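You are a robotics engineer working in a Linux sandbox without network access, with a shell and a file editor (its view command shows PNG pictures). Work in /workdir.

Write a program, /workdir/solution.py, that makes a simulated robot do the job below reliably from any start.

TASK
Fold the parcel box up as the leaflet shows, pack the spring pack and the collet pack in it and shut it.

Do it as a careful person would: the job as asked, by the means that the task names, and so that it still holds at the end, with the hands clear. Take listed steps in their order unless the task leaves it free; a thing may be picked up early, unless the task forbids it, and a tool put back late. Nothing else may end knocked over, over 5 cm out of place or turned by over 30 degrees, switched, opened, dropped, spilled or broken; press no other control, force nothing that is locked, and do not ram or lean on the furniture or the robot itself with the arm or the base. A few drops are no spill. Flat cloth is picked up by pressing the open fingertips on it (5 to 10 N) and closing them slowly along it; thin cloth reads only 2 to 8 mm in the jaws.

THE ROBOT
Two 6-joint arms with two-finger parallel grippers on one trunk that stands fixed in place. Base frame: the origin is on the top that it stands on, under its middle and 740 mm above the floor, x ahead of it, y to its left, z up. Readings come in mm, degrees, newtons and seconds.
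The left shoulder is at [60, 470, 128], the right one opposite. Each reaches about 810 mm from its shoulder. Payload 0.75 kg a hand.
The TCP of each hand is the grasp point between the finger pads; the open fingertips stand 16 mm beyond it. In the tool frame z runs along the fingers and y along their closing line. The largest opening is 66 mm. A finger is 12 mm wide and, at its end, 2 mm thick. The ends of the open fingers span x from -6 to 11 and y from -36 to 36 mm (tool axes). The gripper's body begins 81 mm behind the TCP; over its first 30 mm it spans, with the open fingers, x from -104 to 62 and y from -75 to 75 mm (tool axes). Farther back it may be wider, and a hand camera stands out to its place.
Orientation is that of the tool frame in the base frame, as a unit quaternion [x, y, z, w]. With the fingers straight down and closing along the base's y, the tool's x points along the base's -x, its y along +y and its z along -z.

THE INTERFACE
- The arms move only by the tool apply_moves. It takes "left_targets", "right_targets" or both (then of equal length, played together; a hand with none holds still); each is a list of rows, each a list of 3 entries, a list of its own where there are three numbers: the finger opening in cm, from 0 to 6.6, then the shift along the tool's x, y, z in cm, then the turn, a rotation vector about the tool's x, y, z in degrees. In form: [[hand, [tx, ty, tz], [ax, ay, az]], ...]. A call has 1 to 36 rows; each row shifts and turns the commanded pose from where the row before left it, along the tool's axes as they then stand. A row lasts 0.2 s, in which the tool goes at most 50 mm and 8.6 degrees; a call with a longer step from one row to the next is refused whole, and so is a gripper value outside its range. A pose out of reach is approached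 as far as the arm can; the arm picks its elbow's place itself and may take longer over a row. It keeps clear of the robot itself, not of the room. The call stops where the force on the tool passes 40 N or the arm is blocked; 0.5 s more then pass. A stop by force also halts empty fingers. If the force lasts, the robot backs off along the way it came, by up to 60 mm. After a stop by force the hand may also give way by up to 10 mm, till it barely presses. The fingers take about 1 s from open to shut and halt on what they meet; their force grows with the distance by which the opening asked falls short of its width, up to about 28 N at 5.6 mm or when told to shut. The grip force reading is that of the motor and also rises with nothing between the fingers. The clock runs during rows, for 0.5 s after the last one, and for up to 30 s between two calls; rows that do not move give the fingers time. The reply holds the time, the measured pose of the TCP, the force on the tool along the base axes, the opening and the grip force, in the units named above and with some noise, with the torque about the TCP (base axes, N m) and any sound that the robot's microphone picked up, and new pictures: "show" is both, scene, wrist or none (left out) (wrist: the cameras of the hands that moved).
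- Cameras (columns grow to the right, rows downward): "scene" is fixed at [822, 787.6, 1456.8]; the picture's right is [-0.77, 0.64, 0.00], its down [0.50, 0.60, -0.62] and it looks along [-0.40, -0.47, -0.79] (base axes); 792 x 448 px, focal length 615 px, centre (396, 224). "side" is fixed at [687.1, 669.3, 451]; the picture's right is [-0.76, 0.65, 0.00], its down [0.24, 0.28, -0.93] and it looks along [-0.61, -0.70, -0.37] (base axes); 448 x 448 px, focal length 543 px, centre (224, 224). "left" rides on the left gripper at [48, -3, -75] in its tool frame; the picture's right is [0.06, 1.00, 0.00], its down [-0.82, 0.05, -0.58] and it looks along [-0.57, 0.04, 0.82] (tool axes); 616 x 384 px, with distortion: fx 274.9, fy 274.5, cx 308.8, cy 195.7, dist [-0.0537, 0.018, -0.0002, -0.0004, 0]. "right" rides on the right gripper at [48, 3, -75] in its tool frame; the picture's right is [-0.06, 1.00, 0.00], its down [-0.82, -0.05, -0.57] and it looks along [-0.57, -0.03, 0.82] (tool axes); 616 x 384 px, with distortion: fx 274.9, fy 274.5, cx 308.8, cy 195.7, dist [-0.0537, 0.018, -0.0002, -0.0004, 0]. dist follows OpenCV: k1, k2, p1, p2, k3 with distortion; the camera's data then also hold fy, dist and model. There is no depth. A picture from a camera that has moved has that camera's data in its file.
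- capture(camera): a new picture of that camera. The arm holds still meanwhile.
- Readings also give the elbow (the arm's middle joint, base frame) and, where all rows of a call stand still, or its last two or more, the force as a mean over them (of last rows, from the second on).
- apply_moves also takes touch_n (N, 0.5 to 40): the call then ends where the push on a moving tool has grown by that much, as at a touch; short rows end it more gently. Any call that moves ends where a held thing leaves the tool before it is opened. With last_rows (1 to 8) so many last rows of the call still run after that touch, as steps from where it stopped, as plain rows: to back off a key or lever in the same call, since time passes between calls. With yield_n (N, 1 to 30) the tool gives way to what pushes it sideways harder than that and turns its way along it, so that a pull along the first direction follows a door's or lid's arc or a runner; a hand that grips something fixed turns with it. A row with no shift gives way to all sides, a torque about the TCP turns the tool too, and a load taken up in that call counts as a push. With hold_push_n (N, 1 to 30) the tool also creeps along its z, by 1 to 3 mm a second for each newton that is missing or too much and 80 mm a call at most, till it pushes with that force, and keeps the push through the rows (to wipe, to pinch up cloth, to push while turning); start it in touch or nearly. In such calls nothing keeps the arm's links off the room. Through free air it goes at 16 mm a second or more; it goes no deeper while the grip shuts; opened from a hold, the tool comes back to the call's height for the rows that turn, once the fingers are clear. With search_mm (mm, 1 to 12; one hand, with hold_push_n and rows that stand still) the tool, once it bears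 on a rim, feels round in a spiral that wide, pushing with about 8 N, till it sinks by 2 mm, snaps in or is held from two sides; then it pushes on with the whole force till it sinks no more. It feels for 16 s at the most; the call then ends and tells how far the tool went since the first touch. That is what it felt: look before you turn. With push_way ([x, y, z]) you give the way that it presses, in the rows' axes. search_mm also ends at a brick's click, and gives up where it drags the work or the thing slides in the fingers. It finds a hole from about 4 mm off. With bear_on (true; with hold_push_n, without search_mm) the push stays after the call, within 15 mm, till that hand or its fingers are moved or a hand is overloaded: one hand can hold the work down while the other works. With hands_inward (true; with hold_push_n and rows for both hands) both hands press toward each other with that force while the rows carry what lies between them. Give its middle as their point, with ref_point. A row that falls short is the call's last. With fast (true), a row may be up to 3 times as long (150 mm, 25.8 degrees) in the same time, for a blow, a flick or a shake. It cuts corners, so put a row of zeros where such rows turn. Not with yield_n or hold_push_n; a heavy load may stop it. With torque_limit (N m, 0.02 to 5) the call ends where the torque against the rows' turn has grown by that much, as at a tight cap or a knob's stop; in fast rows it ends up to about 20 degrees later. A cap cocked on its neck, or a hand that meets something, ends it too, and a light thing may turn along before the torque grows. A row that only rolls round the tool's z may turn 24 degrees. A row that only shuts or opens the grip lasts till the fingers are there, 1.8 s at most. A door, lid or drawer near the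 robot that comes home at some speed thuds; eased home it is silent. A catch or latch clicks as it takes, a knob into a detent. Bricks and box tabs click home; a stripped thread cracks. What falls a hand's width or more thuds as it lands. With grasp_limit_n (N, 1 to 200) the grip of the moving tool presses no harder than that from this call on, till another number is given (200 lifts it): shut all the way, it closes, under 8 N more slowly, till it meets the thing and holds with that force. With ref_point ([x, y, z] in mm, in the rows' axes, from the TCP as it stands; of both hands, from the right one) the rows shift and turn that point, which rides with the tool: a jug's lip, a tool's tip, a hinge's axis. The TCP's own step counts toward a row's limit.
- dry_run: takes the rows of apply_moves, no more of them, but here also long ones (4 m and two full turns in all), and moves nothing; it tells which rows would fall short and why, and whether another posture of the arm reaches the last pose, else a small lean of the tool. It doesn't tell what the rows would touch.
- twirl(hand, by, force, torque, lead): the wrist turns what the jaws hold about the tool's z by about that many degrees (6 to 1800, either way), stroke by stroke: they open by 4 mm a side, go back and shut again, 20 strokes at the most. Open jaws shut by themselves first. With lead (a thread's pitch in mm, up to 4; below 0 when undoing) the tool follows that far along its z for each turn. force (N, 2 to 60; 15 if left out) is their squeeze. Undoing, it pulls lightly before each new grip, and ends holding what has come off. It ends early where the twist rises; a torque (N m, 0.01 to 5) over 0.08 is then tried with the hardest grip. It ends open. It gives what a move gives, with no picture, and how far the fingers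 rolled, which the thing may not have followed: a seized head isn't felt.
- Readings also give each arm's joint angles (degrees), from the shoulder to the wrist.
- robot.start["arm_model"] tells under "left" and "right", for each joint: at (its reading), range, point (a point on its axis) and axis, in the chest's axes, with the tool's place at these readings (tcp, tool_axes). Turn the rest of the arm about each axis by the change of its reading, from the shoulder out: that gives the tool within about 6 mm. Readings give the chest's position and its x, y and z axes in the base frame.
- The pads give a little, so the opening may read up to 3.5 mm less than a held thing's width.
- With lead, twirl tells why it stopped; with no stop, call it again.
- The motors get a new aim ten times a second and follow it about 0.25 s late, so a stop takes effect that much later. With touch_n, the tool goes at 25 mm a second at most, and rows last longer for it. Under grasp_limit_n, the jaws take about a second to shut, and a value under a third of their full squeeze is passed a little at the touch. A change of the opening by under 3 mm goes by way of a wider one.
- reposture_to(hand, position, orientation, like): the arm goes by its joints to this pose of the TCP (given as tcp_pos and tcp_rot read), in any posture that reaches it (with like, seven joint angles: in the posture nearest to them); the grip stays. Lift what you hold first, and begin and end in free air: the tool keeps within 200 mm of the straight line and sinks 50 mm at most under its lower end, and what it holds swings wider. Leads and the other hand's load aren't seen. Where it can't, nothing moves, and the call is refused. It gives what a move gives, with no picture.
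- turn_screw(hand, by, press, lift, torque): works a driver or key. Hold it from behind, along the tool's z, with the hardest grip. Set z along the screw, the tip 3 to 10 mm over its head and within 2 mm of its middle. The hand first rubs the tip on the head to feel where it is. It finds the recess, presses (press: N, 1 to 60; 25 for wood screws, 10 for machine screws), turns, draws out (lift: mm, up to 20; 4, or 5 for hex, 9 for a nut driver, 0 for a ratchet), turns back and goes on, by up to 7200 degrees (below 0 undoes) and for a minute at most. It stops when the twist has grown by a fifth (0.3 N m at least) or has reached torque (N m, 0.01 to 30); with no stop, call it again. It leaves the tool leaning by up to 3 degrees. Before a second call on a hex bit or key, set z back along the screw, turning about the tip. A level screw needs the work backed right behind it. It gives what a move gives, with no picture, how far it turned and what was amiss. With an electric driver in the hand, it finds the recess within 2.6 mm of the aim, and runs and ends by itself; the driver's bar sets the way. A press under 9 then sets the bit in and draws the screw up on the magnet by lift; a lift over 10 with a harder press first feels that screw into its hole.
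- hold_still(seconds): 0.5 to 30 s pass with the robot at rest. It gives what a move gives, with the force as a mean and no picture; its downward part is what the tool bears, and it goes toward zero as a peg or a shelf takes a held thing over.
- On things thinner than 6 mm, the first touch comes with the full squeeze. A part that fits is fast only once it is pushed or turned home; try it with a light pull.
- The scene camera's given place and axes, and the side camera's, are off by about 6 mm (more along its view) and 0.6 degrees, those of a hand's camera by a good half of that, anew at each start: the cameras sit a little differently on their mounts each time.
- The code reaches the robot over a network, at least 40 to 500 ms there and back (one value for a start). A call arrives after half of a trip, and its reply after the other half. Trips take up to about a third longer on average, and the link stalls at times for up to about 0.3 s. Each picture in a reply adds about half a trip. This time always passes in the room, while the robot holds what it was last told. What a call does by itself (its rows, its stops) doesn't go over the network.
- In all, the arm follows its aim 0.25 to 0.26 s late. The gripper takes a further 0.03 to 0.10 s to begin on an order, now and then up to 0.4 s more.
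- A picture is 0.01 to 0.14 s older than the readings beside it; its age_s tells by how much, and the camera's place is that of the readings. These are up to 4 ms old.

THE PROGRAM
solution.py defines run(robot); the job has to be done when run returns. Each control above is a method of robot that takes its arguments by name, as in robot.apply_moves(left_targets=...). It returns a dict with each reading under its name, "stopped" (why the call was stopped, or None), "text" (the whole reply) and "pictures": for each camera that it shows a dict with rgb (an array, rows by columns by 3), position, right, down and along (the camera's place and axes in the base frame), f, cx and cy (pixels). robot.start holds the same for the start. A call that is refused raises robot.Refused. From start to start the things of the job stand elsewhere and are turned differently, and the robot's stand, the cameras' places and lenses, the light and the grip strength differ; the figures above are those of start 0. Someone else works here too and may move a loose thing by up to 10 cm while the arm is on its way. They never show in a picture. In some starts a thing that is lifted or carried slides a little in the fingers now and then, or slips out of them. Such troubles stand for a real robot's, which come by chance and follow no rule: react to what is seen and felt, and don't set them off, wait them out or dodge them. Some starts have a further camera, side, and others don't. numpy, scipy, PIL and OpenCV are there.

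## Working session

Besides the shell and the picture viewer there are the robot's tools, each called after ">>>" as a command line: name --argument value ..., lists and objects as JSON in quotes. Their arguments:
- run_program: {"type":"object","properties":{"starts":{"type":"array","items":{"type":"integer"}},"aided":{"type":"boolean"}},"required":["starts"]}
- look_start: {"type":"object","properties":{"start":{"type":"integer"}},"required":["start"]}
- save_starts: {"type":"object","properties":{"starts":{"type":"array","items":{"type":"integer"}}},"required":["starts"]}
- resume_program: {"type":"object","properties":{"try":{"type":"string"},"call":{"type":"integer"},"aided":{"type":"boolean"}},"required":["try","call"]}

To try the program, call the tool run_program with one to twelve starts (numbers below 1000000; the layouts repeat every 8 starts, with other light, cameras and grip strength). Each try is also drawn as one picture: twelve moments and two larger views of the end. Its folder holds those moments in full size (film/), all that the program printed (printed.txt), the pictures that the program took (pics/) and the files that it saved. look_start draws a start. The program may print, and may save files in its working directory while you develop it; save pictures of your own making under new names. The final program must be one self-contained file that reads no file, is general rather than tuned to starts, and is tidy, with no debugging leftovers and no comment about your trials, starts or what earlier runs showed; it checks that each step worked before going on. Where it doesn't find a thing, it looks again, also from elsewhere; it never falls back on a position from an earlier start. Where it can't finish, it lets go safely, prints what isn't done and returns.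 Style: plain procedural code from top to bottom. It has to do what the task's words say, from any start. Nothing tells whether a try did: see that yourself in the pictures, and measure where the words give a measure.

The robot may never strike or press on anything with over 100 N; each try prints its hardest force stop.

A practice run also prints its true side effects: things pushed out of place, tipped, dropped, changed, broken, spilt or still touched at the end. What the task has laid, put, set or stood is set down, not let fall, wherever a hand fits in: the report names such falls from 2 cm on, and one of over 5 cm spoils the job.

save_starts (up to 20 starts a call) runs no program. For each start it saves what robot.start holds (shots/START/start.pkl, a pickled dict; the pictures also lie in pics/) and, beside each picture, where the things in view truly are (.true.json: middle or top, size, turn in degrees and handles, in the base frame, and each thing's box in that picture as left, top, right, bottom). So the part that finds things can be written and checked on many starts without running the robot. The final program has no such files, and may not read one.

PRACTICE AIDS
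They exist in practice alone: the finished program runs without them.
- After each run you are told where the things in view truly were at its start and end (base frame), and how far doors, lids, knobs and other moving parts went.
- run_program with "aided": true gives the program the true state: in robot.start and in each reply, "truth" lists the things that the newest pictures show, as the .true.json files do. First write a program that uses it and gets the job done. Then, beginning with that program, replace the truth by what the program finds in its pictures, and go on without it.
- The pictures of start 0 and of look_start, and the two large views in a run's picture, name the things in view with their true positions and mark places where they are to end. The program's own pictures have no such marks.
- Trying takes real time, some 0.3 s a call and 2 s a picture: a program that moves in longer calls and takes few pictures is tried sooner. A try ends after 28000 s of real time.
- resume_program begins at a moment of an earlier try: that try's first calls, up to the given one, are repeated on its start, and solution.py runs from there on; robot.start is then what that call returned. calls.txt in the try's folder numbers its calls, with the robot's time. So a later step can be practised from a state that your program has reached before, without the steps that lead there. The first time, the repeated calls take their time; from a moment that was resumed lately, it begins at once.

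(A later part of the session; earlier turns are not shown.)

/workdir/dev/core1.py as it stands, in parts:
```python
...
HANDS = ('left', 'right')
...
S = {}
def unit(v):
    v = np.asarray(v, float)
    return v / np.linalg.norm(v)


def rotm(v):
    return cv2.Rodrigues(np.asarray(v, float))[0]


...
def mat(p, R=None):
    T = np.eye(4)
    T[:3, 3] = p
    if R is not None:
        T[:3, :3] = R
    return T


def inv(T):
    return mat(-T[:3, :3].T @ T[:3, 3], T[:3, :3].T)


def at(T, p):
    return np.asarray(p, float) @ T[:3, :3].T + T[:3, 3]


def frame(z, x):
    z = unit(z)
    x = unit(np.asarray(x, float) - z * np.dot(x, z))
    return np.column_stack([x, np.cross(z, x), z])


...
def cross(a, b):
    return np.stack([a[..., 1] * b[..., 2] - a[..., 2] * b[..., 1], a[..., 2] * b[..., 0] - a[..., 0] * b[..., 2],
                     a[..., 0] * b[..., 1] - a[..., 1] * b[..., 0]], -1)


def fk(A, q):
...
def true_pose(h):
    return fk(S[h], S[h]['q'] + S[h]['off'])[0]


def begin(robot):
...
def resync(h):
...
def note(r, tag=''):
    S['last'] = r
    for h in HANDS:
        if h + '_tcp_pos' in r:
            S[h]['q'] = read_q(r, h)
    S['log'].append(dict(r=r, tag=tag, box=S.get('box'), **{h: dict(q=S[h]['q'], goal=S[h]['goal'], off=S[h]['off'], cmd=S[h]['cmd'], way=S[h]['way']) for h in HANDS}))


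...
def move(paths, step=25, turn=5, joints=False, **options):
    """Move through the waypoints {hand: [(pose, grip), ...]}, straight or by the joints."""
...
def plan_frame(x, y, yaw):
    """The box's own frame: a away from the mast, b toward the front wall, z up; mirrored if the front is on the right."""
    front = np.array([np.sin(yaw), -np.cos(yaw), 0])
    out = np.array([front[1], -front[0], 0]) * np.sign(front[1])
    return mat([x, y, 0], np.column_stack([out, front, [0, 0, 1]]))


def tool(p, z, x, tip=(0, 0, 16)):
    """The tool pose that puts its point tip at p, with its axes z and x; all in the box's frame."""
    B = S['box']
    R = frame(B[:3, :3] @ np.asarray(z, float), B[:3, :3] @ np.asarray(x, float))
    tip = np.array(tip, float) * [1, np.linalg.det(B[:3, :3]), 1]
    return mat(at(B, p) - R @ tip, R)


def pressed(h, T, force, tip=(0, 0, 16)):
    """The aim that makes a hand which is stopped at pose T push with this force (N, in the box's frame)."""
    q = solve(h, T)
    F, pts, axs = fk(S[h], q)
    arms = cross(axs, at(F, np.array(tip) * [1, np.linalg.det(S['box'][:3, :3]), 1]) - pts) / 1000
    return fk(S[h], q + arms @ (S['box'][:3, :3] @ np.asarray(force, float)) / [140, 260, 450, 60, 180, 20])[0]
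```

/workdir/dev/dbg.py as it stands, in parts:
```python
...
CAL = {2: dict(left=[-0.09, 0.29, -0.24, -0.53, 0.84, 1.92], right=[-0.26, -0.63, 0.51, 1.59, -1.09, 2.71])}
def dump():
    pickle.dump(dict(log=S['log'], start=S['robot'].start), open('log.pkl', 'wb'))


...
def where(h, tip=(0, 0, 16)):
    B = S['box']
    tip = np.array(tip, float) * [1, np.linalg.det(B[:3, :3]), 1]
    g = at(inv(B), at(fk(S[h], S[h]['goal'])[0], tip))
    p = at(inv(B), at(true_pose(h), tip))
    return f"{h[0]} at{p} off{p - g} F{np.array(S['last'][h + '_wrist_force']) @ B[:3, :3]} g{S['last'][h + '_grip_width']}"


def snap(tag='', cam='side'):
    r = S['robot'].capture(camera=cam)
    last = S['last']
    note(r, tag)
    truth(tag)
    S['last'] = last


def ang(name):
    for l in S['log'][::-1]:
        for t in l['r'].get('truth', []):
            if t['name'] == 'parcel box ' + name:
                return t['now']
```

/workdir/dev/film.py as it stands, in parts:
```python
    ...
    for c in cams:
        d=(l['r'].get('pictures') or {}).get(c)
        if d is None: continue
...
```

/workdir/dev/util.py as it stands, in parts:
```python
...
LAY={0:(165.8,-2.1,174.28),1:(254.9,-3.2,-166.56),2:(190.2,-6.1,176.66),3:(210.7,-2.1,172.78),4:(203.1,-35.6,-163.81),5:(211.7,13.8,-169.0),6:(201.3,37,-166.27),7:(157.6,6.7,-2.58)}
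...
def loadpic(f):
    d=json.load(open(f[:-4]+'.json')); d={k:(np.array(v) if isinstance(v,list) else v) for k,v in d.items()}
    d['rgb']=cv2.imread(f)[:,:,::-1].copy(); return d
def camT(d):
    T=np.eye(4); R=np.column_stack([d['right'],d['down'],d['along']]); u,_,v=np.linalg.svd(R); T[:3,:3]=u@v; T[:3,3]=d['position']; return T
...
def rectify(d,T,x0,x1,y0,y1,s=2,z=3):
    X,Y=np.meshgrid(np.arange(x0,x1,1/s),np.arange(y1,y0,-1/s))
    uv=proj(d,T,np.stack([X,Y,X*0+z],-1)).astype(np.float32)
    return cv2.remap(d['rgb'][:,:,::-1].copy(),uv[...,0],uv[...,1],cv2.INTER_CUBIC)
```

```bash
cd /workdir; cat > dev/exp3.py <<'E'


def run(robot):
    begin(robot)
    for h in HANDS:
        S[h]['off'] = np.radians(CAL[2][h]); resync(h)
    S['box'] = plan_frame(190.2, -6.1, np.radians(176.66))
    F, K = 'left', 'right'
    P = (3, -33, 16)
    try:
        hold = lambda z: tool([-15, -22, z], [.1, -.9, -1], [0, 1, 0], (7, 0, 16))
        def tip(r, th, lean=8, f=0, fz=0):
            th = np.radians(th)
            T = tool([91.2 + r * np.cos(th), -30, 1.5 + r * np.sin(th)], [-np.tan(np.radians(lean)), 0, -1], [0, -1, 0], P)
            return pressed(K, T, [-f * np.cos(th), 0, -f * np.sin(th) + (2 * np.cos(th) if th > 0 else 0) - fz], P) if f or fz else T
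        move({K: [(tip(90, 60), 66)], F: [(hold(80), 0)]}, joints=True, free=HANDS)
        move({K: [(tip(58, 12), 66)], F: [(hold(15), 0)]}, free=HANDS)
        move({F: [(hold(3), 0), (pressed(F, hold(3), [0, 0, -28]), 0)]}, step=8)
        f = 15
        move({K: [(tip(58, 10), 66), (tip(57, 0), 66), (tip(57, -3), 66)]}, step=8)
        move({K: [(tip(53, 0, f=f, fz=2), 66)], F: [(pressed(F, hold(3), [f / 2, 0, -28]), 0)]}, step=5)
        for t in (14, 28, 36):
            move({K: [(tip(53, t, min(45, 8 + 1.2 * t), f=f), 66)]}, step=2, turn=2)
            print(where(K, P)); snap(f'{t}')
        move({K: [(tip(60, 36, 45), 66), (tip(64, 10, 45), 66)], F: [(pressed(F, hold(3), [0, 0, -25]), 0)]}, step=6); snap('off')
        move({K: [(tip(60, 1.5, 45), 66), (tip(44, 2, 45), 66)]}, step=6); print(where(K, P)); snap('under')
        move({K: [(tip(44, t, 45), 66) for t in range(20, 151, 10)]}, step=8); print(where(K, P)); snap('fold')
        move({F: [(hold(3), 0), (tool([-40, 100, 100], [.3, -.9, -1], [0, 1, 0]), 66)]}); snap('free', 'left')
        for fz in (0, 10, 20):
            move({K: [(tip(44, 174, 45, fz=fz), 66)]}, step=6); print(where(K, P)); snap(f'flat{fz}', 'left')
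        move({K: [(tip(44, t, 45), 66) for t in range(170, 49, -10)]}, step=8); snap('back', 'left')
        move({K: [(tip(100, 70, 20), 66)]})
        move({F: [(hold(15), 0), (hold(3), 0), (pressed(F, hold(3), [0, 0, -28]), 0)]}, step=10)
        def grasp(th, r=35):
            th = np.radians(th)
            return tool([91.2 + r * np.cos(th), -30, 1.5 + r * np.sin(th)], [-np.cos(th), 0, -np.sin(th)], [0, -1, 0], (3, 0, 16))
        th = ang('left side')
        move({K: [(grasp(th, 90), 66), (grasp(th), 66)]})
        for low in (70, 45):
            move({K: [(grasp(th), 0)]}, grasp_limit_n=200); 
            move({K: [(grasp(low), 0)]}, turn=3); print(where(K)); snap(f'open{low}')
            move({K: [(grasp(th), 0), (grasp(th), 66)]}, turn=3, rest=4); snap('rest')
    finally:
        dump()
E
cat dev/core1.py dev/dbg.py dev/exp3.py > solution.py
```

```text
(no output)
```

>>> run_program --starts '[2]' --aided true

```text
start 2: the program ran to its end; ended at 67 s after 40 calls; force stops 0; side effects: spares parcel is still touched; picture: runs/015_start2/film.png
truly, at the start (base frame, mm): parcel box middle [190.0, -6.0, 2.0], turned 177.0 degrees; spring pack middle [42.0, 240.0, 9.0], turned -176.0 degrees; parcel box inside top [190.0, -8.0, 3.0], turned 177.0 degrees; collet pack middle [198.0, 307.0, 9.0], turned -153.0 degrees; parcel box left lid wing middle [284.0, -257.0, 2.0], turned to 0.0 degrees (shut 90.0, open 0.0); parcel box lid flap middle [170.0, -360.0, 2.0], turned to 0.0 degrees (shut 90.0, open 0.0); parcel box inner wall middle [201.0, 176.0, 2.0], turned to -0.0 degrees (shut 90.0, open 0.0); parcel box lid middle [176.0, -247.0, 2.0], turned to 0.0 degrees (shut 90.0, open 0.0); parcel box wall top middle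 [199.0, 147.0, 2.0], turned to -0.0 degrees (shut 90.0, open 0.0); parcel box left front ear middle [315.0, 110.0, 2.0], turned to -0.0 degrees (shut 90.0, open 0.0); parcel box front wall middle [197.0, 117.0, 2.0], turned to -0.0 degrees (shut 90.0, open 0.0); parcel box left back ear middle [301.0, -135.0, 2.0], turned to 0.0 degrees (shut 90.0, open 0.0); parcel box right front ear middle [79.0, 123.0, 2.0], turned to -0.0 degrees (shut 90.0, open 0.0); parcel box right lid wing middle [68.0, -244.0, 2.0], turned to 0.0 degrees (shut 90.0, open 0.0)
truly, at the end (base frame, mm): parcel box middle [171.0, -3.0, 2.0], turned 177.0 degrees; spring pack middle [42.0, 240.0, 9.0], turned -176.0 degrees; parcel box inside top [170.0, -4.0, 3.0], turned 177.0 degrees; collet pack middle [198.0, 307.0, 9.0], turned -153.0 degrees; parcel box left side middle [272.0, -8.0, 26.0], turned to 68.7 degrees (shut 90.0, open 0.0); parcel box left back ear middle [270.0, -130.0, 25.0], turned to -8.6 degrees (shut 90.0, open 0.0); parcel box back wall middle [164.0, -126.0, 2.0], turned to 0.1 degrees (shut 90.0, open 0.0); parcel box right side middle [53.0, 3.0, 2.0], turned to 0.1 degrees (shut 90.0, open 0.0); parcel box front wall middle [177.0, 120.0, 2.0], turned to 0.0 degrees (shut 90.0, open 0.0); parcel box left front ear middle [282.0, 114.0, 25.0], turned to -8.5 degrees (shut 90.0, open 0.0); parcel box right back ear middle [47.0, -119.0, 2.0], turned to 0.1 degrees (shut 90.0, open 0.0); parcel box wall top middle [178.0, 150.0, 2.0], turned to -0.0 degrees (shut 90.0, open 0.0); parcel box right front ear middle [59.0, 126.0, 2.0], turned to 0.0 degrees (shut 90.0, open 0.0); parcel box inner wall middle [180.0, 180.0, 2.0], turned to -0.0 degrees (shut 90.0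, open 0.0); parcel box left lid wing middle [266.0, -253.0, 2.0], turned to 0.0 degrees (shut 90.0, open 0.0); parcel box lid middle [158.0, -244.0, 2.0], turned to -0.1 degrees (shut 90.0, open 0.0)
truly, parts that move: parcel box left lid wing turns from 90 (shut) to 0 (open) degrees: 0 at the start, 0 to 0 on the way, 0 at the end; parcel box lid flap turns from 90 (shut) to 0 (open) degrees: 0 at the start, 0 to 0 on the way, 0 at the end; parcel box inner wall turns from 90 (shut) to 0 (open) degrees: -0 at the start, -0 to -0 on the way, -0 at the end; parcel box lid turns from 90 (shut) to 0 (open) degrees: 0 at the start, -0.1 to 0 on the way, -0.1 at the end; parcel box wall top turns from 90 (shut) to 0 (open) degrees: -0 at the start, -0 to -0 on the way, -0 at the end; parcel box left front ear turns from 90 (shut) to 0 (open) degrees: -0 at the start, -28.6 to -0 on the way, -8.5 at the end; parcel box front wall turns from 90 (shut) to 0 (open) degrees: -0 at the start, -0 to -0 on the way, 0 at the end; parcel box left back ear turns from 90 (shut) to 0 (open) degrees: 0 at the start, -28.7 to 0.1 on the way, -8.6 at the end
r at[144.2 -29.8  11.1] off[ 31.3 -11.4  -0.6] F[10.7 -9.4 -1.7] g66.1
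[7] 14 box[190.0, -6.0, 2.0] y177.0 t0 ls=10.1
r at[141.2 -29.5  22.8] off[27.5 -8.7  1.9] F[ 8.8 -6.8  2.6] g66.0
[9] 28 box[190.0, -6.0, 2.0] y177.0 t0 ls=22.4
r at[138.5 -29.6  28.8] off[25.9 -7.1  3.9] F[ 9.2 -8.1  3.8] g66.0
[11] 36 box[190.0, -6.0, 2.0] y177.0 t0 ls=29.5
[13] off box[190.0, -5.0, 2.0] y176.0 t0 ls=9.6
r at[138.6 -30.6   3.6] off[ 3.4 -0.6  0.6] F[12.1 12.9 -1.2] g66.0
[15] under box[190.0, -5.0, 2.0] y176.0 t0 ls=9.6
r at[ 61.6 -32.3  32.3] off[ 8.6 -2.3  8.8] F[6.9 1.2 4.2] g65.9
[17] fold box[188.0, -6.0, 2.0] y176.0 t0 lbe=-2.1 lfe=-2.1 ls=135.6
[19] free box[182.0, -3.0, 2.0] y176.0 t0 lbe=-1.3 lfe=-1.2 ls=133.7
r at[ 53.3 -28.5  28.3] off[ 5.9  1.5 22.2] F[ 4.2 -5.6 25.5] g63.1
[21] flat0 box[181.0, -3.0, 2.0] y176.0 t0 lbe=-9.0 lfe=-8.9 ls=141.9
r at[ 51.9 -28.5  25.6] off[ 3.5  6.9 32.3] F[ 2.1 -4.6 30.5] g62.7
[23] flat10 box[181.0, -3.0, 2.0] y176.0 t0 lbe=-20.2 lfe=-20.0 ls=146.3
r at[ 50.7 -28.6  23.6] off[ 1.5 11.6 41. ] F[ -3.7 -10.5  36.7] g61.9
[25] flat20 box[181.0, -3.0, 2.0] y176.0 t0 lbe=-28.7 lfe=-28.6 ls=149.6
[27] back box[169.0, -3.0, 2.0] y177.0 t0 lbe=-12.6 lfe=-12.4 ls=85.6
r at[ 91.9 -26.2  34. ] off[-11.3   0.8  -0.4] F[-13.7 -14.3   2.1] g3.4
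[33] open70 box[170.0, -3.0, 1.0] y177.0 t0 lbe=-6.9 lfe=-7.1 ls=59.1
[35] rest box[170.0, -3.0, 2.0] y177.0 t0 lbe=-8.6 lfe=-8.5 ls=68.0
r at[105.6 -25.4  27.5] off[-10.3   1.6   1.3] F[-17.5 -14.9   2.7] g2.9
[38] open45 box[170.0, -3.0, 1.0] y177.0 t0 lbe=-2.9 lfe=-3.0 ls=37.4
[40] rest box[171.0, -3.0, 2.0] y177.0 t0 lbe=-8.6 lfe=-8.5 ls=68.7
```

```bash
cd /workdir
cp dev/core1.py dev/a_core.py
cat > dev/b_card.py <<'E'


def both(half):
    return half + [(-a, b) for a, b in half[::-1]]


def make_panels():
    """Each panel of the flat blank: its parent, a point on its crease, the way out from there, and its outline."""
    panels = dict(
        base=(None, (0, 0), (0, 1), both([(91.2, -96.6), (91.2, 96.6)])),
        front=('base', (0, 96.6), (0, 1), both([(92.4, 96.6), (92.4, 149.6)])),
        top=('front', (0, 149.6), (0, 1), both([(88.8, 149.6), (88.8, 156.5)])),
        inner=('top', (0, 156.5), (0, 1), both([(88.8, 156.5), (86, 208), (66, 208), (66, 210.9), (35, 210.9), (35, 208)])),
        back=('base', (0, -96.6), (0, -1), both([(91.3, -149.5), (91.3, -96.6)])),
        lid=('back', (0, -149.5), (0, -1), both([(87, -332.6), (87, -149.5)])),
        flap=('lid', (0, -332.6), (0, -1), both([(70, -376.6), (82, -332.6)])))
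    for s in (1, -1):
        panels['side', s] = 'base', (91.2 * s, 0), (s, 0), [(s * a, b) for a, b in [(91.2, -93.1), (144.3, -93.1), (144.3, 93.1), (91.2, 93.1)]]
        panels['wing', s] = 'lid', (87 * s, 0), (s, 0), [(s * a, -b) for a, b in [(87, 155), (100, 158.5), (116.4, 175.7), (131.7, 204), (131.7, 308), (87, 325)]]
        for e in (1, -1):
            panels['ear', s, e] = ('side', s), (0, 93.1 * e), (0, e), [(s * a, e * b) for a, b in [(94.7, 93.1), (142.4, 93.1), (142.4, 133), (132.8, 152.5), (94.7, 152.5)]]
    return panels


PANELS = make_panels()


def panel_pose(name, folds):
    """Where a panel of the flat blank goes, in the box's frame, with the creases at these angles (degrees)."""
    parent, point, out, _ = PANELS[name]
    if parent is None:
        return np.eye(4)
    p = np.array([*point, 1.5])
    R = rotm(np.array([out[1], -out[0], 0]) * np.radians(folds[name]))
    return panel_pose(parent, folds) @ mat(p - R @ p, R)
E
cat > dev/dbg.py <<'E'


np.set_printoptions(suppress=True, linewidth=200, precision=1)
CAL = {2: dict(left=[-0.09, 0.29, -0.24, -0.53, 0.84, 1.92], right=[-0.26, -0.63, 0.51, 1.59, -1.09, 2.71])}


def dump():
    pickle.dump(dict(log=S['log'], start=S['robot'].start), open('log.pkl', 'wb'))


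def key_of(n, mirror):
    w = n.replace('parcel box ', '').split()
    s = (1 if w[0] == 'left' else -1) * mirror
    if w[0] in ('left', 'right'):
        return ('side', s) if w[1] == 'side' else ('wing', s) if w[-1] == 'wing' else ('ear', s, 1 if w[1] == 'front' else -1)
    return {'front wall': 'front', 'wall top': 'top', 'inner wall': 'inner', 'back wall': 'back', 'lid': 'lid', 'lid flap': 'flap'}.get(' '.join(w))


def short(k):
    return k if isinstance(k, str) else k[0][0] + ''.join('+' if x > 0 else '-' for x in k[1:])


def true_state(r):
    things = {t['name']: t for t in r.get('truth') or []}
    P, Q = [], []
    for n, p in (('', (0, 0)), (' left side', (-91.2, 0)), (' right side', (91.2, 0)), (' front wall', (0, -96.6)), (' back wall', (0, 96.6))):
        t = things.get('parcel box' + n)
        if t:
            P.append(p); Q.append(t['pivot' if n else 'centre'][:2])
    B = None
    if len(P) > 1:
        P, Q = np.array(P) @ [1, 1j], np.array(Q) @ [1, 1j]
        yaw = np.angle(((Q - Q.mean()) * np.conj(P - P.mean())).sum())
        c = Q.mean() - P.mean() * np.exp(1j * yaw)
        B = plan_frame(c.real, c.imag, yaw)
    mirror = round(np.linalg.det((S['box'] if B is None else B)[:3, :3]))
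    return B, {key_of(n, mirror): t['now'] for n, t in things.items() if 'now' in t and n.startswith('parcel box ')}, things


def snap(tag='', cam='scene', update=False):
    if S.get('mock'):
        return
    r = S['robot'].capture(camera=cam)
    last = S['last']
    note(r, tag)
    S['last'] = last
    B, folds, things = true_state(r)
    tilt = things.get('parcel box', {}).get('tilt')
    print(f"[{len(S['log'])}] {tag}", '' if B is None else f"({B[0, 3]:.1f},{B[1, 3]:.1f},{np.degrees(np.arctan2(B[1, 0], B[0, 0])):.1f})", f'tilt{tilt}' if tilt else '',
          *sorted(f'{short(k)}={v:.0f}' for k, v in folds.items() if abs(v) > 0.7), *[l for l in last['text'].split('\n') if 'sound' in l.lower() or 'heard' in l.lower()])
    if update:
        S['box'] = S['box'] if B is None else B
        S['folds'].update(folds)
        S['things'] = {**S.get('things', {}), **things}


def look(tag='look', cam='scene'):
    snap(tag, cam, True)


def where(h, tip=(0, 0, 16)):
    if S.get('mock'):
        return
    B = S['box']
    tip = np.array(tip, float) * [1, np.linalg.det(B[:3, :3]), 1]
    g = at(inv(B), at(fk(S[h], S[h]['goal'])[0], tip))
    p = at(inv(B), at(true_pose(h), tip))
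    print(f"   {h[0]} at{p} off{p - g} F{np.array(S['last'][h + '_wrist_force']) @ B[:3, :3]} g{S['last'][h + '_grip_width']}")


def start_aided(robot):
    begin(robot)
    S['folds'] = {k: 0.0 for k in PANELS}
    if getattr(robot, 'mock', None):
        S['mock'] = True
        S['box'] = robot.box
        S['folds'].update(robot.folds)
    else:
        for h in HANDS:
            S[h]['off'] = np.radians(CAL[2][h]); resync(h)
            S[h]['grip'] = min(66, robot.start[h + '_grip_width'] + 1) if robot.start[h + '_finger_force'] < 3 else 0
        S['box'] = plan_frame(190.2, -6.1, np.radians(176.66))
        look('start')
    S['F'], S['K'] = HANDS if S['box'][1, 1] > 0 else HANDS[::-1]
E
cat > dev/mock.py <<'E'
"""Run solution.py on a kinematic stand-in and print the small clearances of each call."""
import sys,pickle,importlib.util,numpy as np
sys.path.insert(0,'dev')
from util import LAY
from scipy.spatial import cKDTree
from scipy.spatial.transform import Rotation as Rot
sp=importlib.util.spec_from_file_location('sol','solution.py'); M=importlib.util.module_from_spec(sp); sp.loader.exec_module(M)
def boxpts(x0,x1,y0,y1,z0,z1,d=7):
    g=np.stack(np.meshgrid(*[np.linspace(a,b,max(2,int((b-a)/d)+1)) for a,b in((x0,x1),(y0,y1),(z0,z1))],indexing='ij'),-1)
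    m=np.ones(g.shape[:3],bool); m[1:-1,1:-1,1:-1]=False; return g[m]
BODY=dict(rail=boxpts(-37,25,-75,75,-104,-76),cam=boxpts(25,62,-22,22,-96,-72),big=np.vstack([boxpts(-110,-55,-22,22,-140,-92),boxpts(-55,-30,-15,15,-130,-105)]),motor=boxpts(-35,35,-35,35,-180,-104),wrist=boxpts(-40,40,-40,40,-235,-180,10))
def fingers(g):
    P=[]
    for z in np.arange(16,-77,-4.):
        x0,x1=np.interp(-z,[-16,52],[-3,-28]),np.interp(-z,[-16,52],[9,28]); y0=np.interp(-z,[-16,55],[0,6.5]); y1=np.interp(-z,[-16,35,55],[1.5,23,27])
        p=boxpts(x0,x1,y0,y1,z,z,4)+[0,g/2,0]; P+=[p,p*[1,-1,1]]
    return np.unique(np.vstack(P),axis=0)
def cardpts(name):
    import cv2
    poly=np.array(M.PANELS[name][3],np.float32); P=[]
    for a,b in zip(poly,np.roll(poly,1,0)): P+=list(np.linspace(a,b,int(np.linalg.norm(a-b)/3)+2))
    P+=[(x,y) for x in np.arange(poly[:,0].min(),poly[:,0].max(),4) for y in np.arange(poly[:,1].min(),poly[:,1].max(),4) if cv2.pointPolygonTest(poly,(float(x),float(y)),False)>0]
    return cKDTree(np.c_[np.array(P),np.full(len(P),1.5)])
CARD={k:cardpts(k) for k in M.PANELS}
class Refused(Exception): pass
class Robot:
    mock=True; Refused=Refused
    def __init__(s,n,pose=None):
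        s.start=pickle.load(open(f'shots/{n}/start.pkl','rb')); x,y,a=pose or LAY[n%8]; s.box=M.plan_frame(x,y,np.radians(a)); s.folds={}; s.front=n%8==7; s.r=dict(s.start); s.r['pictures']={}; s.n=0; s.t=0
    def apply_moves(s,**k): return s.r
    def hold_still(s,**k): return s.r
R=Robot(int(sys.argv[1]),[float(x) for x in sys.argv[2].split(',')] if len(sys.argv)>2 else None)
def play(tracks,rest=1,free=(),tag='',**o):
    S=M.S; worst={}; n=len(next(iter(tracks.values()))); R.n+=1; R.t+=.2*(n+rest)+.5
    def put(k,d,lim=12):
        if d<lim: worst[k]=min(worst.get(k,99),d)
    for i in range(n):
        for h in tracks:
            S[h]['goal'],S[h]['grip']=tracks[h][i]; S[h]['q']=S[h]['goal']-S[h]['off']
            m=np.degrees(np.minimum(S[h]['goal']-S[h]['lim'][:,0],S[h]['lim'][:,1]-S[h]['goal']))
            put(f'{h[0]}.j{m.argmin()+1}',m.min(),5)
            if abs(S[h]['goal'][4])<.2: put(f'{h[0]}.wrist-straight',np.degrees(abs(S[h]['goal'][4])))
        if i%2 and i<n-1: continue
        W={}
        for h in M.HANDS:
            T,pts,_=M.fk(S[h],S[h]['goal']); W[h]={p:M.at(T,v) for p,v in dict(BODY,fing=fingers(S[h]['grip'])).items()}
            u=M.unit(pts[4]-pts[3]); e=M.frame(u,[.01,.02,1]); W[h]['arm']=pts[4]+boxpts(-33,33,-33,33,-270,0,14)@e.T
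        for p,v in W['left'].items():
            t=cKDTree(v)
            for q,w in W['right'].items(): put(f'l.{p}-r.{q}',t.query(w,distance_upper_bound=15)[0].min())
        for h in tracks:
            for p,v in W[h].items():
                rr=np.hypot(v[:,0],v[:,1]); put(f'{h[0]}.{p}-mast',min((rr-22).min(),np.hypot(np.maximum(rr-46,0),np.maximum(v[:,2]-75,0)).min()))
                for y in (470,-470): put(f'{h[0]}.{p}-base',np.hypot(np.maximum(np.hypot(v[:,0]-60,v[:,1]-y)-55,0),np.maximum(v[:,2]-170,0)).min())
                if p!='fing': put(f'{h[0]}.{p}-table',v[:,2].min())
                m=(np.abs(v[:,1])<200)&(v[:,2]<215)
                if R.front and m.any(): put(f'{h[0]}.{p}-leaflet',(380+.36*v[m,2]-v[m,0]).min())
                if not R.front: put(f'{h[0]}.{p}-behind',(v[:,0]+70+.36*v[:,2]).min())
                if p in('arm','wrist') and v[:,2].min()>300: continue
                loc=M.at(M.inv(S['box']),v)
                for k,t in CARD.items():
                    if p=='fing' and not o.get('clear'): continue
                    put(f'{h[0]}.{p}-{M.short(k)}',t.query(M.at(M.inv(M.panel_pose(k,S['folds'])),loc),distance_upper_bound=15)[0].min()-1.5,8)
    if worst: print(R.n,tag or sys._getframe(2).f_code.co_name+':'+str(sys._getframe(2).f_lineno),' '.join(f'{k}={v:.0f}' for k,v in worst.items()))
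    return True
M.play=play; M.settle=lambda *a,**k:None; M.dump=lambda:None
M.run(R); print('calls',R.n,'time',round(R.t))
E
cat > dev/build.sh <<'E'
#!/bin/bash
cd /workdir; cat dev/a_core.py dev/b_card.py dev/d_steps.py dev/dbg.py dev/$1.py > solution.py
E
chmod +x dev/build.sh
python3 - <<'E'
import sys; sys.path.insert(0,'dev')
from util import *
ims=[]
for s in (0,1,3,4,6,7):
    d=loadpic(f'shots/{s}/pics/000_scene.png'); im=rectify(d,camT(d),-350,600,-600,600,.42,0)
    for x in range(-300,600,100): cv2.line(im,(int((x+350)*.42),0),(int((x+350)*.42),504),(0,255,255) if x else (0,0,255),1)
    ims.append(im)
cv2.imwrite('m.png',np.vstack([np.hstack(ims[:3]),np.hstack(ims[3:])]))
E
```

```text
(no output)
```

View /workdir/m.png

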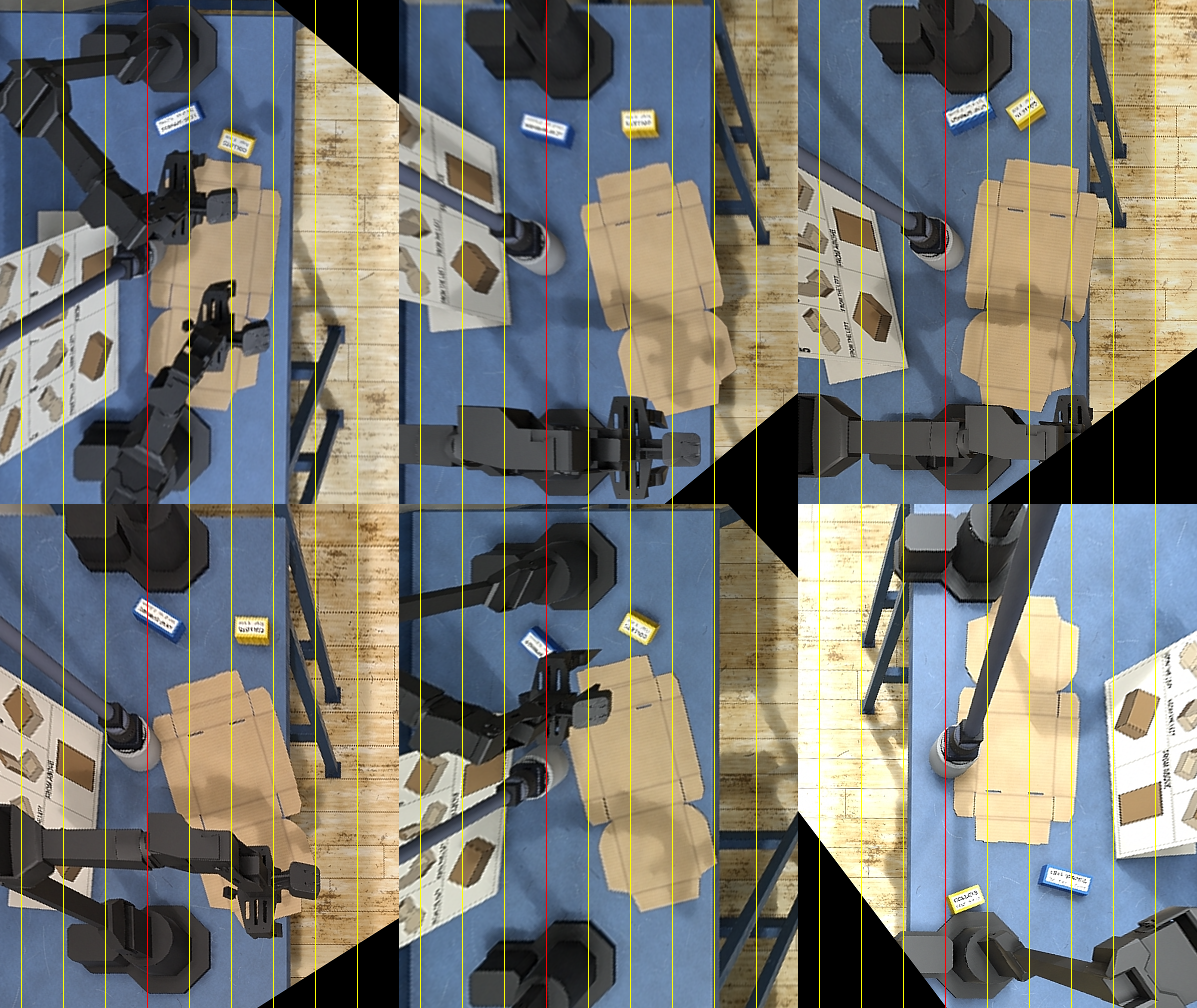

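```bash
cd /workdir; cat > dev/d_steps.py <<'E'


UP = np.array([0, 0, 1.0])


def toward(h):
    """The way from the box toward this hand's shoulder."""
    return np.array([0, 1.0 if h == S['F'] else -1.0, 0])


def tilted(way, degrees):
    """The upward direction, tilted toward way."""
    return np.sin(np.radians(degrees)) * np.asarray(way, float) + np.cos(np.radians(degrees)) * UP


def raised(T, height):
    return mat(T[:3, 3] + height * UP, T[:3, :3])


def goal(h):
    return fk(S[h], S[h]['goal'])[0]


def holding_pose(h, a, b, lean):
    return tool([a, b, 3], -tilted(toward(h), lean), toward(h), (8, 0, 16))


def rest_pose(h):
    return tool(toward(h) * 190 + [20, 0, 170], -tilted(toward(h), 10), toward(h))


def hold_down(h, T, force=28):
    move({h: [(raised(T, 12), None)]}, free=[h])
    move({h: [(T, None), (pressed(h, T, -force * UP), None)]}, step=8)


def fold_side(s, shift=None, f=15, top=25, scoop=20):
    name, out = ('side', s), np.array([s, 0, 0.0])
    h, other = (S['K'], S['F']) if s > 0 else (S['F'], S['K'])
    b = -30 if s > 0 else 60
    root, r = np.array([91.2 * s, b, 1.5]), 53.1
    x = toward(h)
    sign = np.sign(np.cross(-UP, x) @ out)

    def finger(r, angle, lean, gap=66, push=0, down=0):
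        way, tip = tilted(out, 90 - angle), (3, sign * gap / 2, 16)
        T = tool(root + r * way, -tilted(out, lean), x, tip)
        return (pressed(h, T, -push * way - down * UP, tip) if push else T), gap

    def grasp(angle, r=22):
        return tool(root + r * tilted(out, 90 - angle), -tilted(out, 90 - angle), x, (3, 0, 16))

    hold = holding_pose(other, -25 * s, b - 8 * s, 42)
    move({h: [(raised(finger(r + 5, 0, 8)[0], 90), 66)], other: [(raised(hold, 90), 0)]}, joints=True, free=HANDS)
    move({h: [finger(r + 5, 12, 8)]}, free=[h])
    hold_down(other, hold)
    move({h: [finger(r + 4, 0, 8), finger(r + 4, -3, 8)]}, step=8)
    move({h: [finger(r, 0, 8, push=f, down=2)], other: [(pressed(other, hold, f / 2 * out - 28 * UP), 0)]}, step=5)
    move({h: [finger(r, t, min(top, 8 + 1.2 * t), push=f, down=-2) for t in range(6, 37, 6)]}, step=2, turn=2)
    snap('lifted')
    move({h: [finger(r + 7, 36, top), finger(r + 10, 10, scoop), finger(r + 7, 1.5, scoop)], other: [(pressed(other, hold, -28 * UP), 0)]}, step=6)
    snap('off')
    move({h: [finger(r - 10, 2, scoop)] + [finger(r - 10 - t / 8, t, scoop - (scoop - 10) * t / 80, 66 - t / 2) for t in range(10, 81, 10)]}, step=6)
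    S['folds'][name] = 80
    snap('swept')
    move({h: [(grasp(80), 14), (grasp(80), 0)]}, step=6, rest=3)
    move({other: [(hold, 0), (raised(hold, 60), 0), (rest_pose(other), 66)]})
    snap('held'); where(h)
    move({h: [(grasp(t), 0) for t in range(90, 141, 10)]}, step=6)
    snap('over'); where(h)
    move({h: [(grasp(t), 0) for t in range(130, 69, -10)]}, step=6)
    S['folds'][name] = 69
    if shift is not None:
        S['box'] = shift
        move({h: [(grasp(70), 0)]}, step=8, turn=2)
    move({h: [(grasp(70), 30), (grasp(70), 30), (grasp(70, 100), 30)]})
    look('side')


def fold_ear(s, e):
    name = 'ear', s, e
    h, other = (S['F'], S['K']) if e > 0 else (S['K'], S['F'])

    def grasp(angle, lift=0):
        P = panel_pose(name, {('side', s): 76, name: angle})
        return tool(at(P, [s * (121 + lift), e * 127, 1.5]), P[:3, :3] @ [-s, 0, 0], P[:3, :3] @ [0, e, 0], (3, 0, 16))

    hold = holding_pose(other, -10 * s, -25 * e, 35)
    move({h: [(grasp(0, 80), 40)], other: [(raised(hold, 90), 50)]}, joints=True, free=HANDS)
    hold_down(other, hold, 20)
    move({h: [(grasp(0), 40), (grasp(0), 0)]}, step=12, rest=3)
    move({h: [(grasp(t), 0) for t in range(8, 145, 8)]}, turn=8)
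    snap('over'); where(h)
    move({h: [(grasp(t), 0) for t in range(134, 69, -8)]}, turn=8)
    S['folds'][name] = 69
    move({h: [(grasp(70), 24), (grasp(70), 24), (grasp(70, 80), 24)]})
    move({other: [(hold, None), (raised(hold, 90), None)]})
    move({h: [(rest_pose(h), None)]}, joints=True, free=[h])
    look('ear')
E
cat > dev/exp4.py <<'E'


def run(robot):
    start_aided(robot)
    try:
        B = S['box']
        fold_side(1, plan_frame(235, -10, np.pi if B[1, 1] > 0 else 0))
        move({S['K']: [(rest_pose(S['K']), None)]}, joints=True)
        fold_side(-1)
        move({S['F']: [(rest_pose(S['F']), None)]}, joints=True)
        for e in (1, -1):
            for s in (-1, 1):
                fold_ear(s, e)
    finally:
        dump()
E
dev/build.sh exp4; time python3 dev/mock.py 2; python3 dev/mock.py 7
```

```text
1 fold_side:384 l.rail-r.rail=5
2 fold_side:385 l.rail-r.rail=6
3 hold_down:363 l.rail-r.rail=4
4 hold_down:364 l.rail-r.rail=4 l.cam-table=3 l.cam-base=-0
6 fold_side:388 l.cam-table=3 l.cam-base=0 l.rail-r.fing=1 l.rail-r.rail=10
7 fold_side:389 l.rail-r.fing=1
8 fold_side:391 l.cam-table=3 l.cam-base=-0
11 fold_side:397 l.rail-r.rail=1 l.fing-r.rail=2
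17 fold_side:384 l.rail-r.rail=5 l.rail-mast=7
18 fold_side:385 l.rail-r.rail=6 l.rail-mast=7 l.fing-mast=9
19 hold_down:363 l.rail-r.rail=4
20 hold_down:364 l.rail-r.rail=4 r.rail-s+=3 r.cam-table=-3 r.cam-base=-0
21 fold_side:387 l.rail-mast=8 l.fing-mast=6
22 fold_side:388 l.fing-r.rail=6 l.rail-mast=9 l.fing-mast=10 r.rail-s+=5 r.cam-table=-4 r.cam-base=-1 l.rail-r.big=10
23 fold_side:389 l.rail-r.big=11 l.fing-r.rail=8 l.rail-mast=5 l.wrist-mast=-17 l.motor-mast=9 l.arm-mast=12
24 fold_side:391 l.rail-mast=-12 l.motor-mast=-6 l.wrist-mast=-17 r.cam-table=-4 r.cam-base=-1 l.arm-mast=9 r.rail-s+=3 l.fing-mast=0
25 fold_side:393 l.rail-mast=-9 l.motor-mast=2 l.wrist-mast=-15 l.fing-mast=0 l.arm-mast=11
27 fold_side:397 r.rail-s+=7 l.rail-r.rail=1 l.rail-r.fing=8
29 fold_side:401 l.rail-mast=5 l.wrist-mast=-7
30 fold_side:406 l.rail-mast=-12 l.wrist-mast=-15 l.motor-mast=-7
31 run:523 l.rail-mast=11 l.wrist-mast=4
52 hold_down:364 l.rail-e++=0 l.rail-e-+=1
57 fold_ear:427 l.rail-e++=5
61 hold_down:364 l.rail-e++=3 l.rail-e-+=-0 l.cam-e-+=7
66 fold_ear:427 l.rail-e-+=5
calls 67 time 196
1 fold_side:384 l.fing-leaflet=-8 l.rail-leaflet=-1 l.rail-r.rail=5
2 fold_side:385 l.rail-r.rail=6
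3 hold_down:363 l.rail-r.rail=4 r.wrist-straight=7
4 hold_down:364 r.wrist-straight=6 l.rail-r.rail=4 r.rail-mast=9 r.cam-table=3 r.cam-base=0
6 fold_side:388 r.wrist-straight=6 r.rail-mast=11 r.cam-table=3 r.cam-base=0 l.fing-r.rail=1 l.rail-r.rail=10
7 fold_side:389 l.fing-r.rail=0
8 fold_side:391 r.wrist-straight=6 r.cam-table=3 r.cam-base=0 r.rail-mast=9
11 fold_side:397 r.wrist-straight=6 r.rail-mast=10 l.rail-r.rail=1 l.rail-r.fing=2
12 fold_side:399 l.wrist-mast=-8
13 fold_side:401 l.wrist-mast=5
14 fold_side:405 l.rail-leaflet=-26 l.wrist-leaflet=11
real	0m11.310s
user	0m11.433s
sys	0m0.047s
Traceback (most recent call last):
  File "/workdir/dev/mock.py", line 67, in <module>
    M.run(R); print('calls',R.n,'time',round(R.t))
    ~~~~~^^^
  File "/workdir/solution.py", line 520, in run
    fold_side(1, plan_frame(235, -10, np.pi if B[1, 1] > 0 else 0))
    ~~~~~~~~~^^^^^^^^^^^^^^^^^^^^^^^^^^^^^^^^^^^^^^^^^^^^^^^^^^^^^^
  File "/workdir/solution.py", line 406, in fold_side
    move({h: [(grasp(70), 30), (grasp(70), 30), (grasp(70, 100), 30)]})
    ~~~~^^^^^^^^^^^^^^^^^^^^^^^^^^^^^^^^^^^^^^^^^^^^^^^^^^^^^^^^^^^^^^^
  File "/workdir/solution.py", line 235, in move
    raise RuntimeError(f'IKMISS {h} {miss:.0f} {np.degrees(q).round()}')
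RuntimeError: IKMISS left 6 [ 50.  67.   2.  18. 123. -32.]
```

```bash
cd /workdir; python3 - <<'E'
s=open('dev/mock.py').read()
s=s.replace("M.play=play;","M.play=play; M.pressed=lambda h,T,*a,**k:T;")
s=s.replace("if p=='fing' and not o.get('clear'): continue","if p=='fing' and not sys._getframe(1).f_locals.get('joints'): continue")
open('dev/mock.py','w').write(s)
s=open('dev/d_steps.py').read()
s=s.replace("""    h, other = (S['K'], S['F']) if s > 0 else (S['F'], S['K'])
    b = -30 if s > 0 else 60
""","""    h, other, b = S['K'], S['F'], -72
""")
s=s.replace("hold = holding_pose(other, -25 * s, b - 8 * s, 42)","hold = holding_pose(other, -25 * s, b + 25, 38)")
s=s.replace("[(raised(finger(r + 5, 0, 8)[0], 90), 66)]","[(raised(finger(r + 5, 0, 0)[0], 90), 66)]")
s=s.replace("""    move({h: [(grasp(t), 0) for t in range(130, 69, -10)]}, step=6)
    S['folds'][name] = 69
    if shift is not None:
        S['box'] = shift
        move({h: [(grasp(70), 0)]}, step=8, turn=2)
    move({h: [(grasp(70), 30), (grasp(70), 30), (grasp(70, 100), 30)]})
""","""    move({h: [(grasp(t), 0) for t in range(130, 89, -10)]}, step=6)
    S['folds'][name] = 69
    if shift is not None:
        S['box'] = shift
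        move({h: [(grasp(90), 0)]}, step=8, turn=2)
    move({h: [(grasp(90), 50)]}, rest=3)
    move({h: [(grasp(90, 100), 50)]})
""")
s=s.replace("""    return tool([a, b, 3], -tilted(toward(h), lean), toward(h), (8, 0, 16))""","""    way = at(inv(S['box']), S[h]['pt'][1]) - [a, b, 0]
    return tool([a, b, 3], -tilted(unit(way * [1, 1, 0]), lean), toward(h), (8, 0, 16))""")
s=s.replace("hold = holding_pose(other, -10 * s, -25 * e, 35)","hold = holding_pose(other, 0, -175 * e, 10)")
s=s.replace("hold_down(other, hold, 20)","hold_down(other, hold, 15)")
open('dev/d_steps.py','w').write(s)
E
sed -i 's/plan_frame(235, -10, np.pi if/plan_frame(235, -25 * np.sign(B[1, 1]), np.pi if/' dev/exp4.py
dev/build.sh exp4; python3 dev/mock.py 2; python3 dev/mock.py 7
```

```text
4 hold_down:365 l.wrist-straight=11
6 fold_side:388 l.wrist-straight=11
8 fold_side:391 l.wrist-straight=11
11 fold_side:397 l.wrist-straight=11
18 fold_side:384 l.big-r.big=4 l.rail-r.big=2 l.rail-r.rail=4 l.rail-r.fing=10 l.big-r.rail=11
19 fold_side:385 l.rail-r.rail=2
20 hold_down:364 l.rail-r.rail=2 l.rail-r.fing=10
21 hold_down:365 l.rail-r.fing=12
22 fold_side:387 l.rail-r.fing=10 l.rail-r.rail=12
23 fold_side:388 l.rail-r.fing=10
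24 fold_side:389 l.rail-r.fing=11
26 fold_side:393 l.big-r.rail=1
27 fold_side:396 l.big-r.rail=1
28 fold_side:397 l.big-r.rail=3 l.rail-r.rail=2 l.fing-r.rail=12
40 fold_ear:427 l.big-mast=3
calls 69 time 184
1 fold_side:384 l.rail-r.rail=6
2 fold_side:385 l.rail-r.rail=11
3 hold_down:364 r.rail-mast=7
4 hold_down:365 r.rail-mast=6 r.wrist-straight=11
6 fold_side:388 r.wrist-straight=11 l.rail-r.rail=10 r.rail-mast=6
8 fold_side:391 r.wrist-straight=11 r.rail-mast=6
11 fold_side:397 r.wrist-straight=11 r.rail-mast=6 l.rail-r.rail=6
18 fold_side:384 l.big-r.big=3 l.big-r.rail=3 l.rail-r.big=10 l.rail-r.rail=4 l.fing-r.rail=10
19 fold_side:385 l.rail-r.rail=2
20 hold_down:364 l.rail-r.rail=2 l.fing-r.rail=10
21 hold_down:365 l.fing-r.rail=12
22 fold_side:387 l.fing-r.rail=10 l.rail-r.rail=12
23 fold_side:388 l.fing-r.rail=10
24 fold_side:389 l.fing-r.rail=11
26 fold_side:393 l.rail-r.big=1
27 fold_side:396 l.rail-r.big=1
28 fold_side:397 l.rail-r.big=3 l.rail-r.rail=2 l.rail-r.fing=12
40 fold_ear:427 r.big-mast=3
43 fold_ear:420 r.rail-leaflet=-3
46 fold_ear:422 r.rail-leaflet=-12
47 fold_ear:423 r.rail-leaflet=-12 r.big-leaflet=-18
48 fold_ear:425 r.rail-leaflet=3 r.big-leaflet=-18
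49 fold_ear:427 r.big-leaflet=-17
51 fold_ear:429 r.big-leaflet=1
61 fold_ear:420 l.rail-leaflet=-3
64 fold_ear:422 l.rail-leaflet=-12
65 fold_ear:423 l.rail-leaflet=-12 l.big-leaflet=-18
66 fold_ear:425 l.rail-leaflet=3 l.big-leaflet=-18
67 fold_ear:427 l.big-leaflet=-17
69 fold_ear:429 l.big-leaflet=1
calls 69 time 185
```

```bash
cd /workdir; python3 - <<'E'
s=open('dev/d_steps.py').read()
s=s.replace("b + 25, 38)","b + 35, 34)")
s=s.replace("""    way = at(inv(S['box']), S[h]['pt'][1]) - [a, b, 0]
    return tool([a, b, 3], -tilted(unit(way * [1, 1, 0]), lean), toward(h), (8, 0, 16))""","""    return tool([a, b, 3], -tilted(toward(h), lean), toward(h), (8, 0, 16))""")
s=s.replace("{('side', s): 76, name","{('side', s): 85, name")
s=s.replace("""        return (pressed(h, T, -push * way - down * UP, tip) if push else T), gap
""","""        return (pressed(h, T, push * (aim - way) - down * UP, tip) if push else T), gap
""").replace("    x = toward(h)\n","    x, aim = toward(h), np.array([0, 0.2, 0])\n").replace("f / 2 * out - 28 * UP","f / 2 * (out - aim) - 28 * UP")
open('dev/d_steps.py','w').write(s)
E
sed -i 's/plan_frame(235,/plan_frame(225,/' dev/exp4.py
dev/build.sh exp4; python3 dev/mock.py 2; python3 dev/mock.py 7
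```

```text
1 fold_side:383 l.rail-r.rail=10
2 fold_side:384 l.rail-r.rail=11
3 hold_down:363 l.rail-r.rail=10
5 fold_side:386 l.rail-r.rail=10
6 fold_side:387 l.rail-r.rail=10
7 fold_side:388 l.rail-r.rail=12
11 fold_side:396 l.rail-r.rail=10
18 fold_side:383 l.rail-r.big=9 l.rail-r.rail=10
19 fold_side:384 l.rail-r.rail=11
20 hold_down:363 l.rail-r.rail=10
22 fold_side:386 l.rail-r.rail=10
23 fold_side:387 l.rail-r.rail=10
24 fold_side:388 l.rail-r.rail=12 r.big-mast=6
25 fold_side:390 r.big-mast=7 r.rail-mast=11
26 fold_side:392 r.rail-mast=12
28 fold_side:396 l.rail-r.rail=10
calls 69 time 183
1 fold_side:383 l.rail-r.rail=10
2 fold_side:384 l.rail-r.rail=11
3 hold_down:363 l.rail-r.rail=10
4 hold_down:364 r.rail-mast=12
5 fold_side:386 l.rail-r.rail=10
6 fold_side:387 l.rail-r.rail=10 r.rail-mast=12
7 fold_side:388 l.rail-r.rail=12
8 fold_side:390 r.rail-mast=12
11 fold_side:396 r.rail-mast=12 l.rail-r.rail=10
18 fold_side:383 l.big-r.big=2 l.big-r.rail=2 l.rail-r.rail=10
19 fold_side:384 l.rail-r.rail=11
20 hold_down:363 l.rail-r.rail=10
22 fold_side:386 l.rail-r.rail=10
23 fold_side:387 l.rail-r.rail=10
24 fold_side:388 l.rail-r.rail=12 l.big-mast=6
25 fold_side:390 l.big-mast=7 l.rail-mast=11
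26 fold_side:392 l.rail-mast=12
28 fold_side:396 l.rail-r.rail=10
calls 69 time 183
```

>>> run_program --starts '[2]' --aided true

```text
start 2: the program crashed; ended at 0 s after 0 calls; force stops 0; side effects: none; picture: runs/016_start2/film.png
truly, at the start (base frame, mm): parcel box middle [190.0, -6.0, 2.0], turned 177.0 degrees; spring pack middle [42.0, 240.0, 9.0], turned -176.0 degrees; parcel box inside top [190.0, -8.0, 3.0], turned 177.0 degrees; collet pack middle [198.0, 307.0, 9.0], turned -153.0 degrees; parcel box left lid wing middle [284.0, -257.0, 2.0], turned to 0.0 degrees (shut 90.0, open 0.0); parcel box lid flap middle [170.0, -360.0, 2.0], turned to 0.0 degrees (shut 90.0, open 0.0); parcel box inner wall middle [201.0, 176.0, 2.0], turned to -0.0 degrees (shut 90.0, open 0.0); parcel box lid middle [176.0, -247.0, 2.0], turned to 0.0 degrees (shut 90.0, open 0.0); parcel box wall top middle [199.0, 147.0, 2.0], turned to -0.0 degrees (shut 90.0, open 0.0); parcel box left front ear middle [315.0, 110.0, 2.0], turned to -0.0 degrees (shut 90.0, open 0.0); parcel box front wall middle [197.0, 117.0, 2.0], turned to -0.0 degrees (shut 90.0, open 0.0); parcel box left back ear middle [301.0, -135.0, 2.0], turned to 0.0 degrees (shut 90.0, open 0.0); parcel box right front ear middle [79.0, 123.0, 2.0], turned to -0.0 degrees (shut 90.0, open 0.0); parcel box right lid wing middle [68.0, -244.0, 2.0], turned to 0.0 degrees (shut 90.0, open 0.0)
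truly, at the end (base frame, mm): parcel box middle [190.0, -6.0, 2.0], turned 177.0 degrees; spring pack middle [42.0, 240.0, 9.0], turned -176.0 degrees; parcel box inside top [190.0, -8.0, 3.0], turned 177.0 degrees; collet pack middle [198.0, 307.0, 9.0], turned -153.0 degrees; parcel box left lid wing middle [284.0, -257.0, 2.0], turned to 0.0 degrees (shut 90.0, open 0.0); parcel box lid flap middle [170.0, -360.0, 2.0], turned to 0.0 degrees (shut 90.0, open 0.0); parcel box inner wall middle [201.0, 176.0, 2.0], turned to -0.0 degrees (shut 90.0, open 0.0); parcel box lid middle [176.0, -247.0, 2.0], turned to 0.0 degrees (shut 90.0, open 0.0); parcel box wall top middle [199.0, 147.0, 2.0], turned to -0.0 degrees (shut 90.0, open 0.0); parcel box left front ear middle [315.0, 110.0, 2.0], turned to -0.0 degrees (shut 90.0, open 0.0); parcel box front wall middle [197.0, 117.0, 2.0], turned to -0.0 degrees (shut 90.0, open 0.0); parcel box left back ear middle [301.0, -135.0, 2.0], turned to 0.0 degrees (shut 90.0, open 0.0); parcel box right front ear middle [79.0, 123.0, 2.0], turned to -0.0 degrees (shut 90.0, open 0.0); parcel box right lid wing middle [68.0, -244.0, 2.0], turned to 0.0 degrees (shut 90.0, open 0.0)
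truly, parts that move: parcel box left lid wing turns from 90 (shut) to 0 (open) degrees: 0 at the start, 0 to 0 on the way, 0 at the end; parcel box lid flap turns from 90 (shut) to 0 (open) degrees: 0 at the start, 0 to 0 on the way, 0 at the end; parcel box inner wall turns from 90 (shut) to 0 (open) degrees: -0 at the start, -0 to -0 on the way, -0 at the end; parcel box lid turns from 90 (shut) to 0 (open) degrees: 0 at the start, 0 to 0 on the way, 0 at the end; parcel box wall top turns from 90 (shut) to 0 (open) degrees: -0 at the start, -0 to -0 on the way, -0 at the end; parcel box left front ear turns from 90 (shut) to 0 (open) degrees: -0 at the start, -0 to -0 on the way, -0 at the end; parcel box front wall turns from 90 (shut) to 0 (open) degrees: -0 at the start, -0 to -0 on the way, -0 at the end; parcel box left back ear turns from 90 (shut) to 0 (open) degrees: 0 at the start, 0 to 0 on the way, 0 at the end
Traceback (most recent call last):
  File "solution.py", line 517, in run
    start_aided(robot)
    ~~~~~~~~~~~^^^^^^^
  File "solution.py", line 506, in start_aided
    S['folds'].update(robot.folds)
    ~~~~~~~~~~~~~~~~~^^^^^^^^^^^^^
TypeError: 'function' object is not iterable
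```

```bash
cd /workdir; sed -i "s/if getattr(robot, 'mock', None):/if robot.start.get('mock'):/" dev/dbg.py; sed -i "s/; x,y,a=pose or/; s.start['mock']=True; x,y,a=pose or/" dev/mock.py; dev/build.sh exp4
```

```text
(no output)
```

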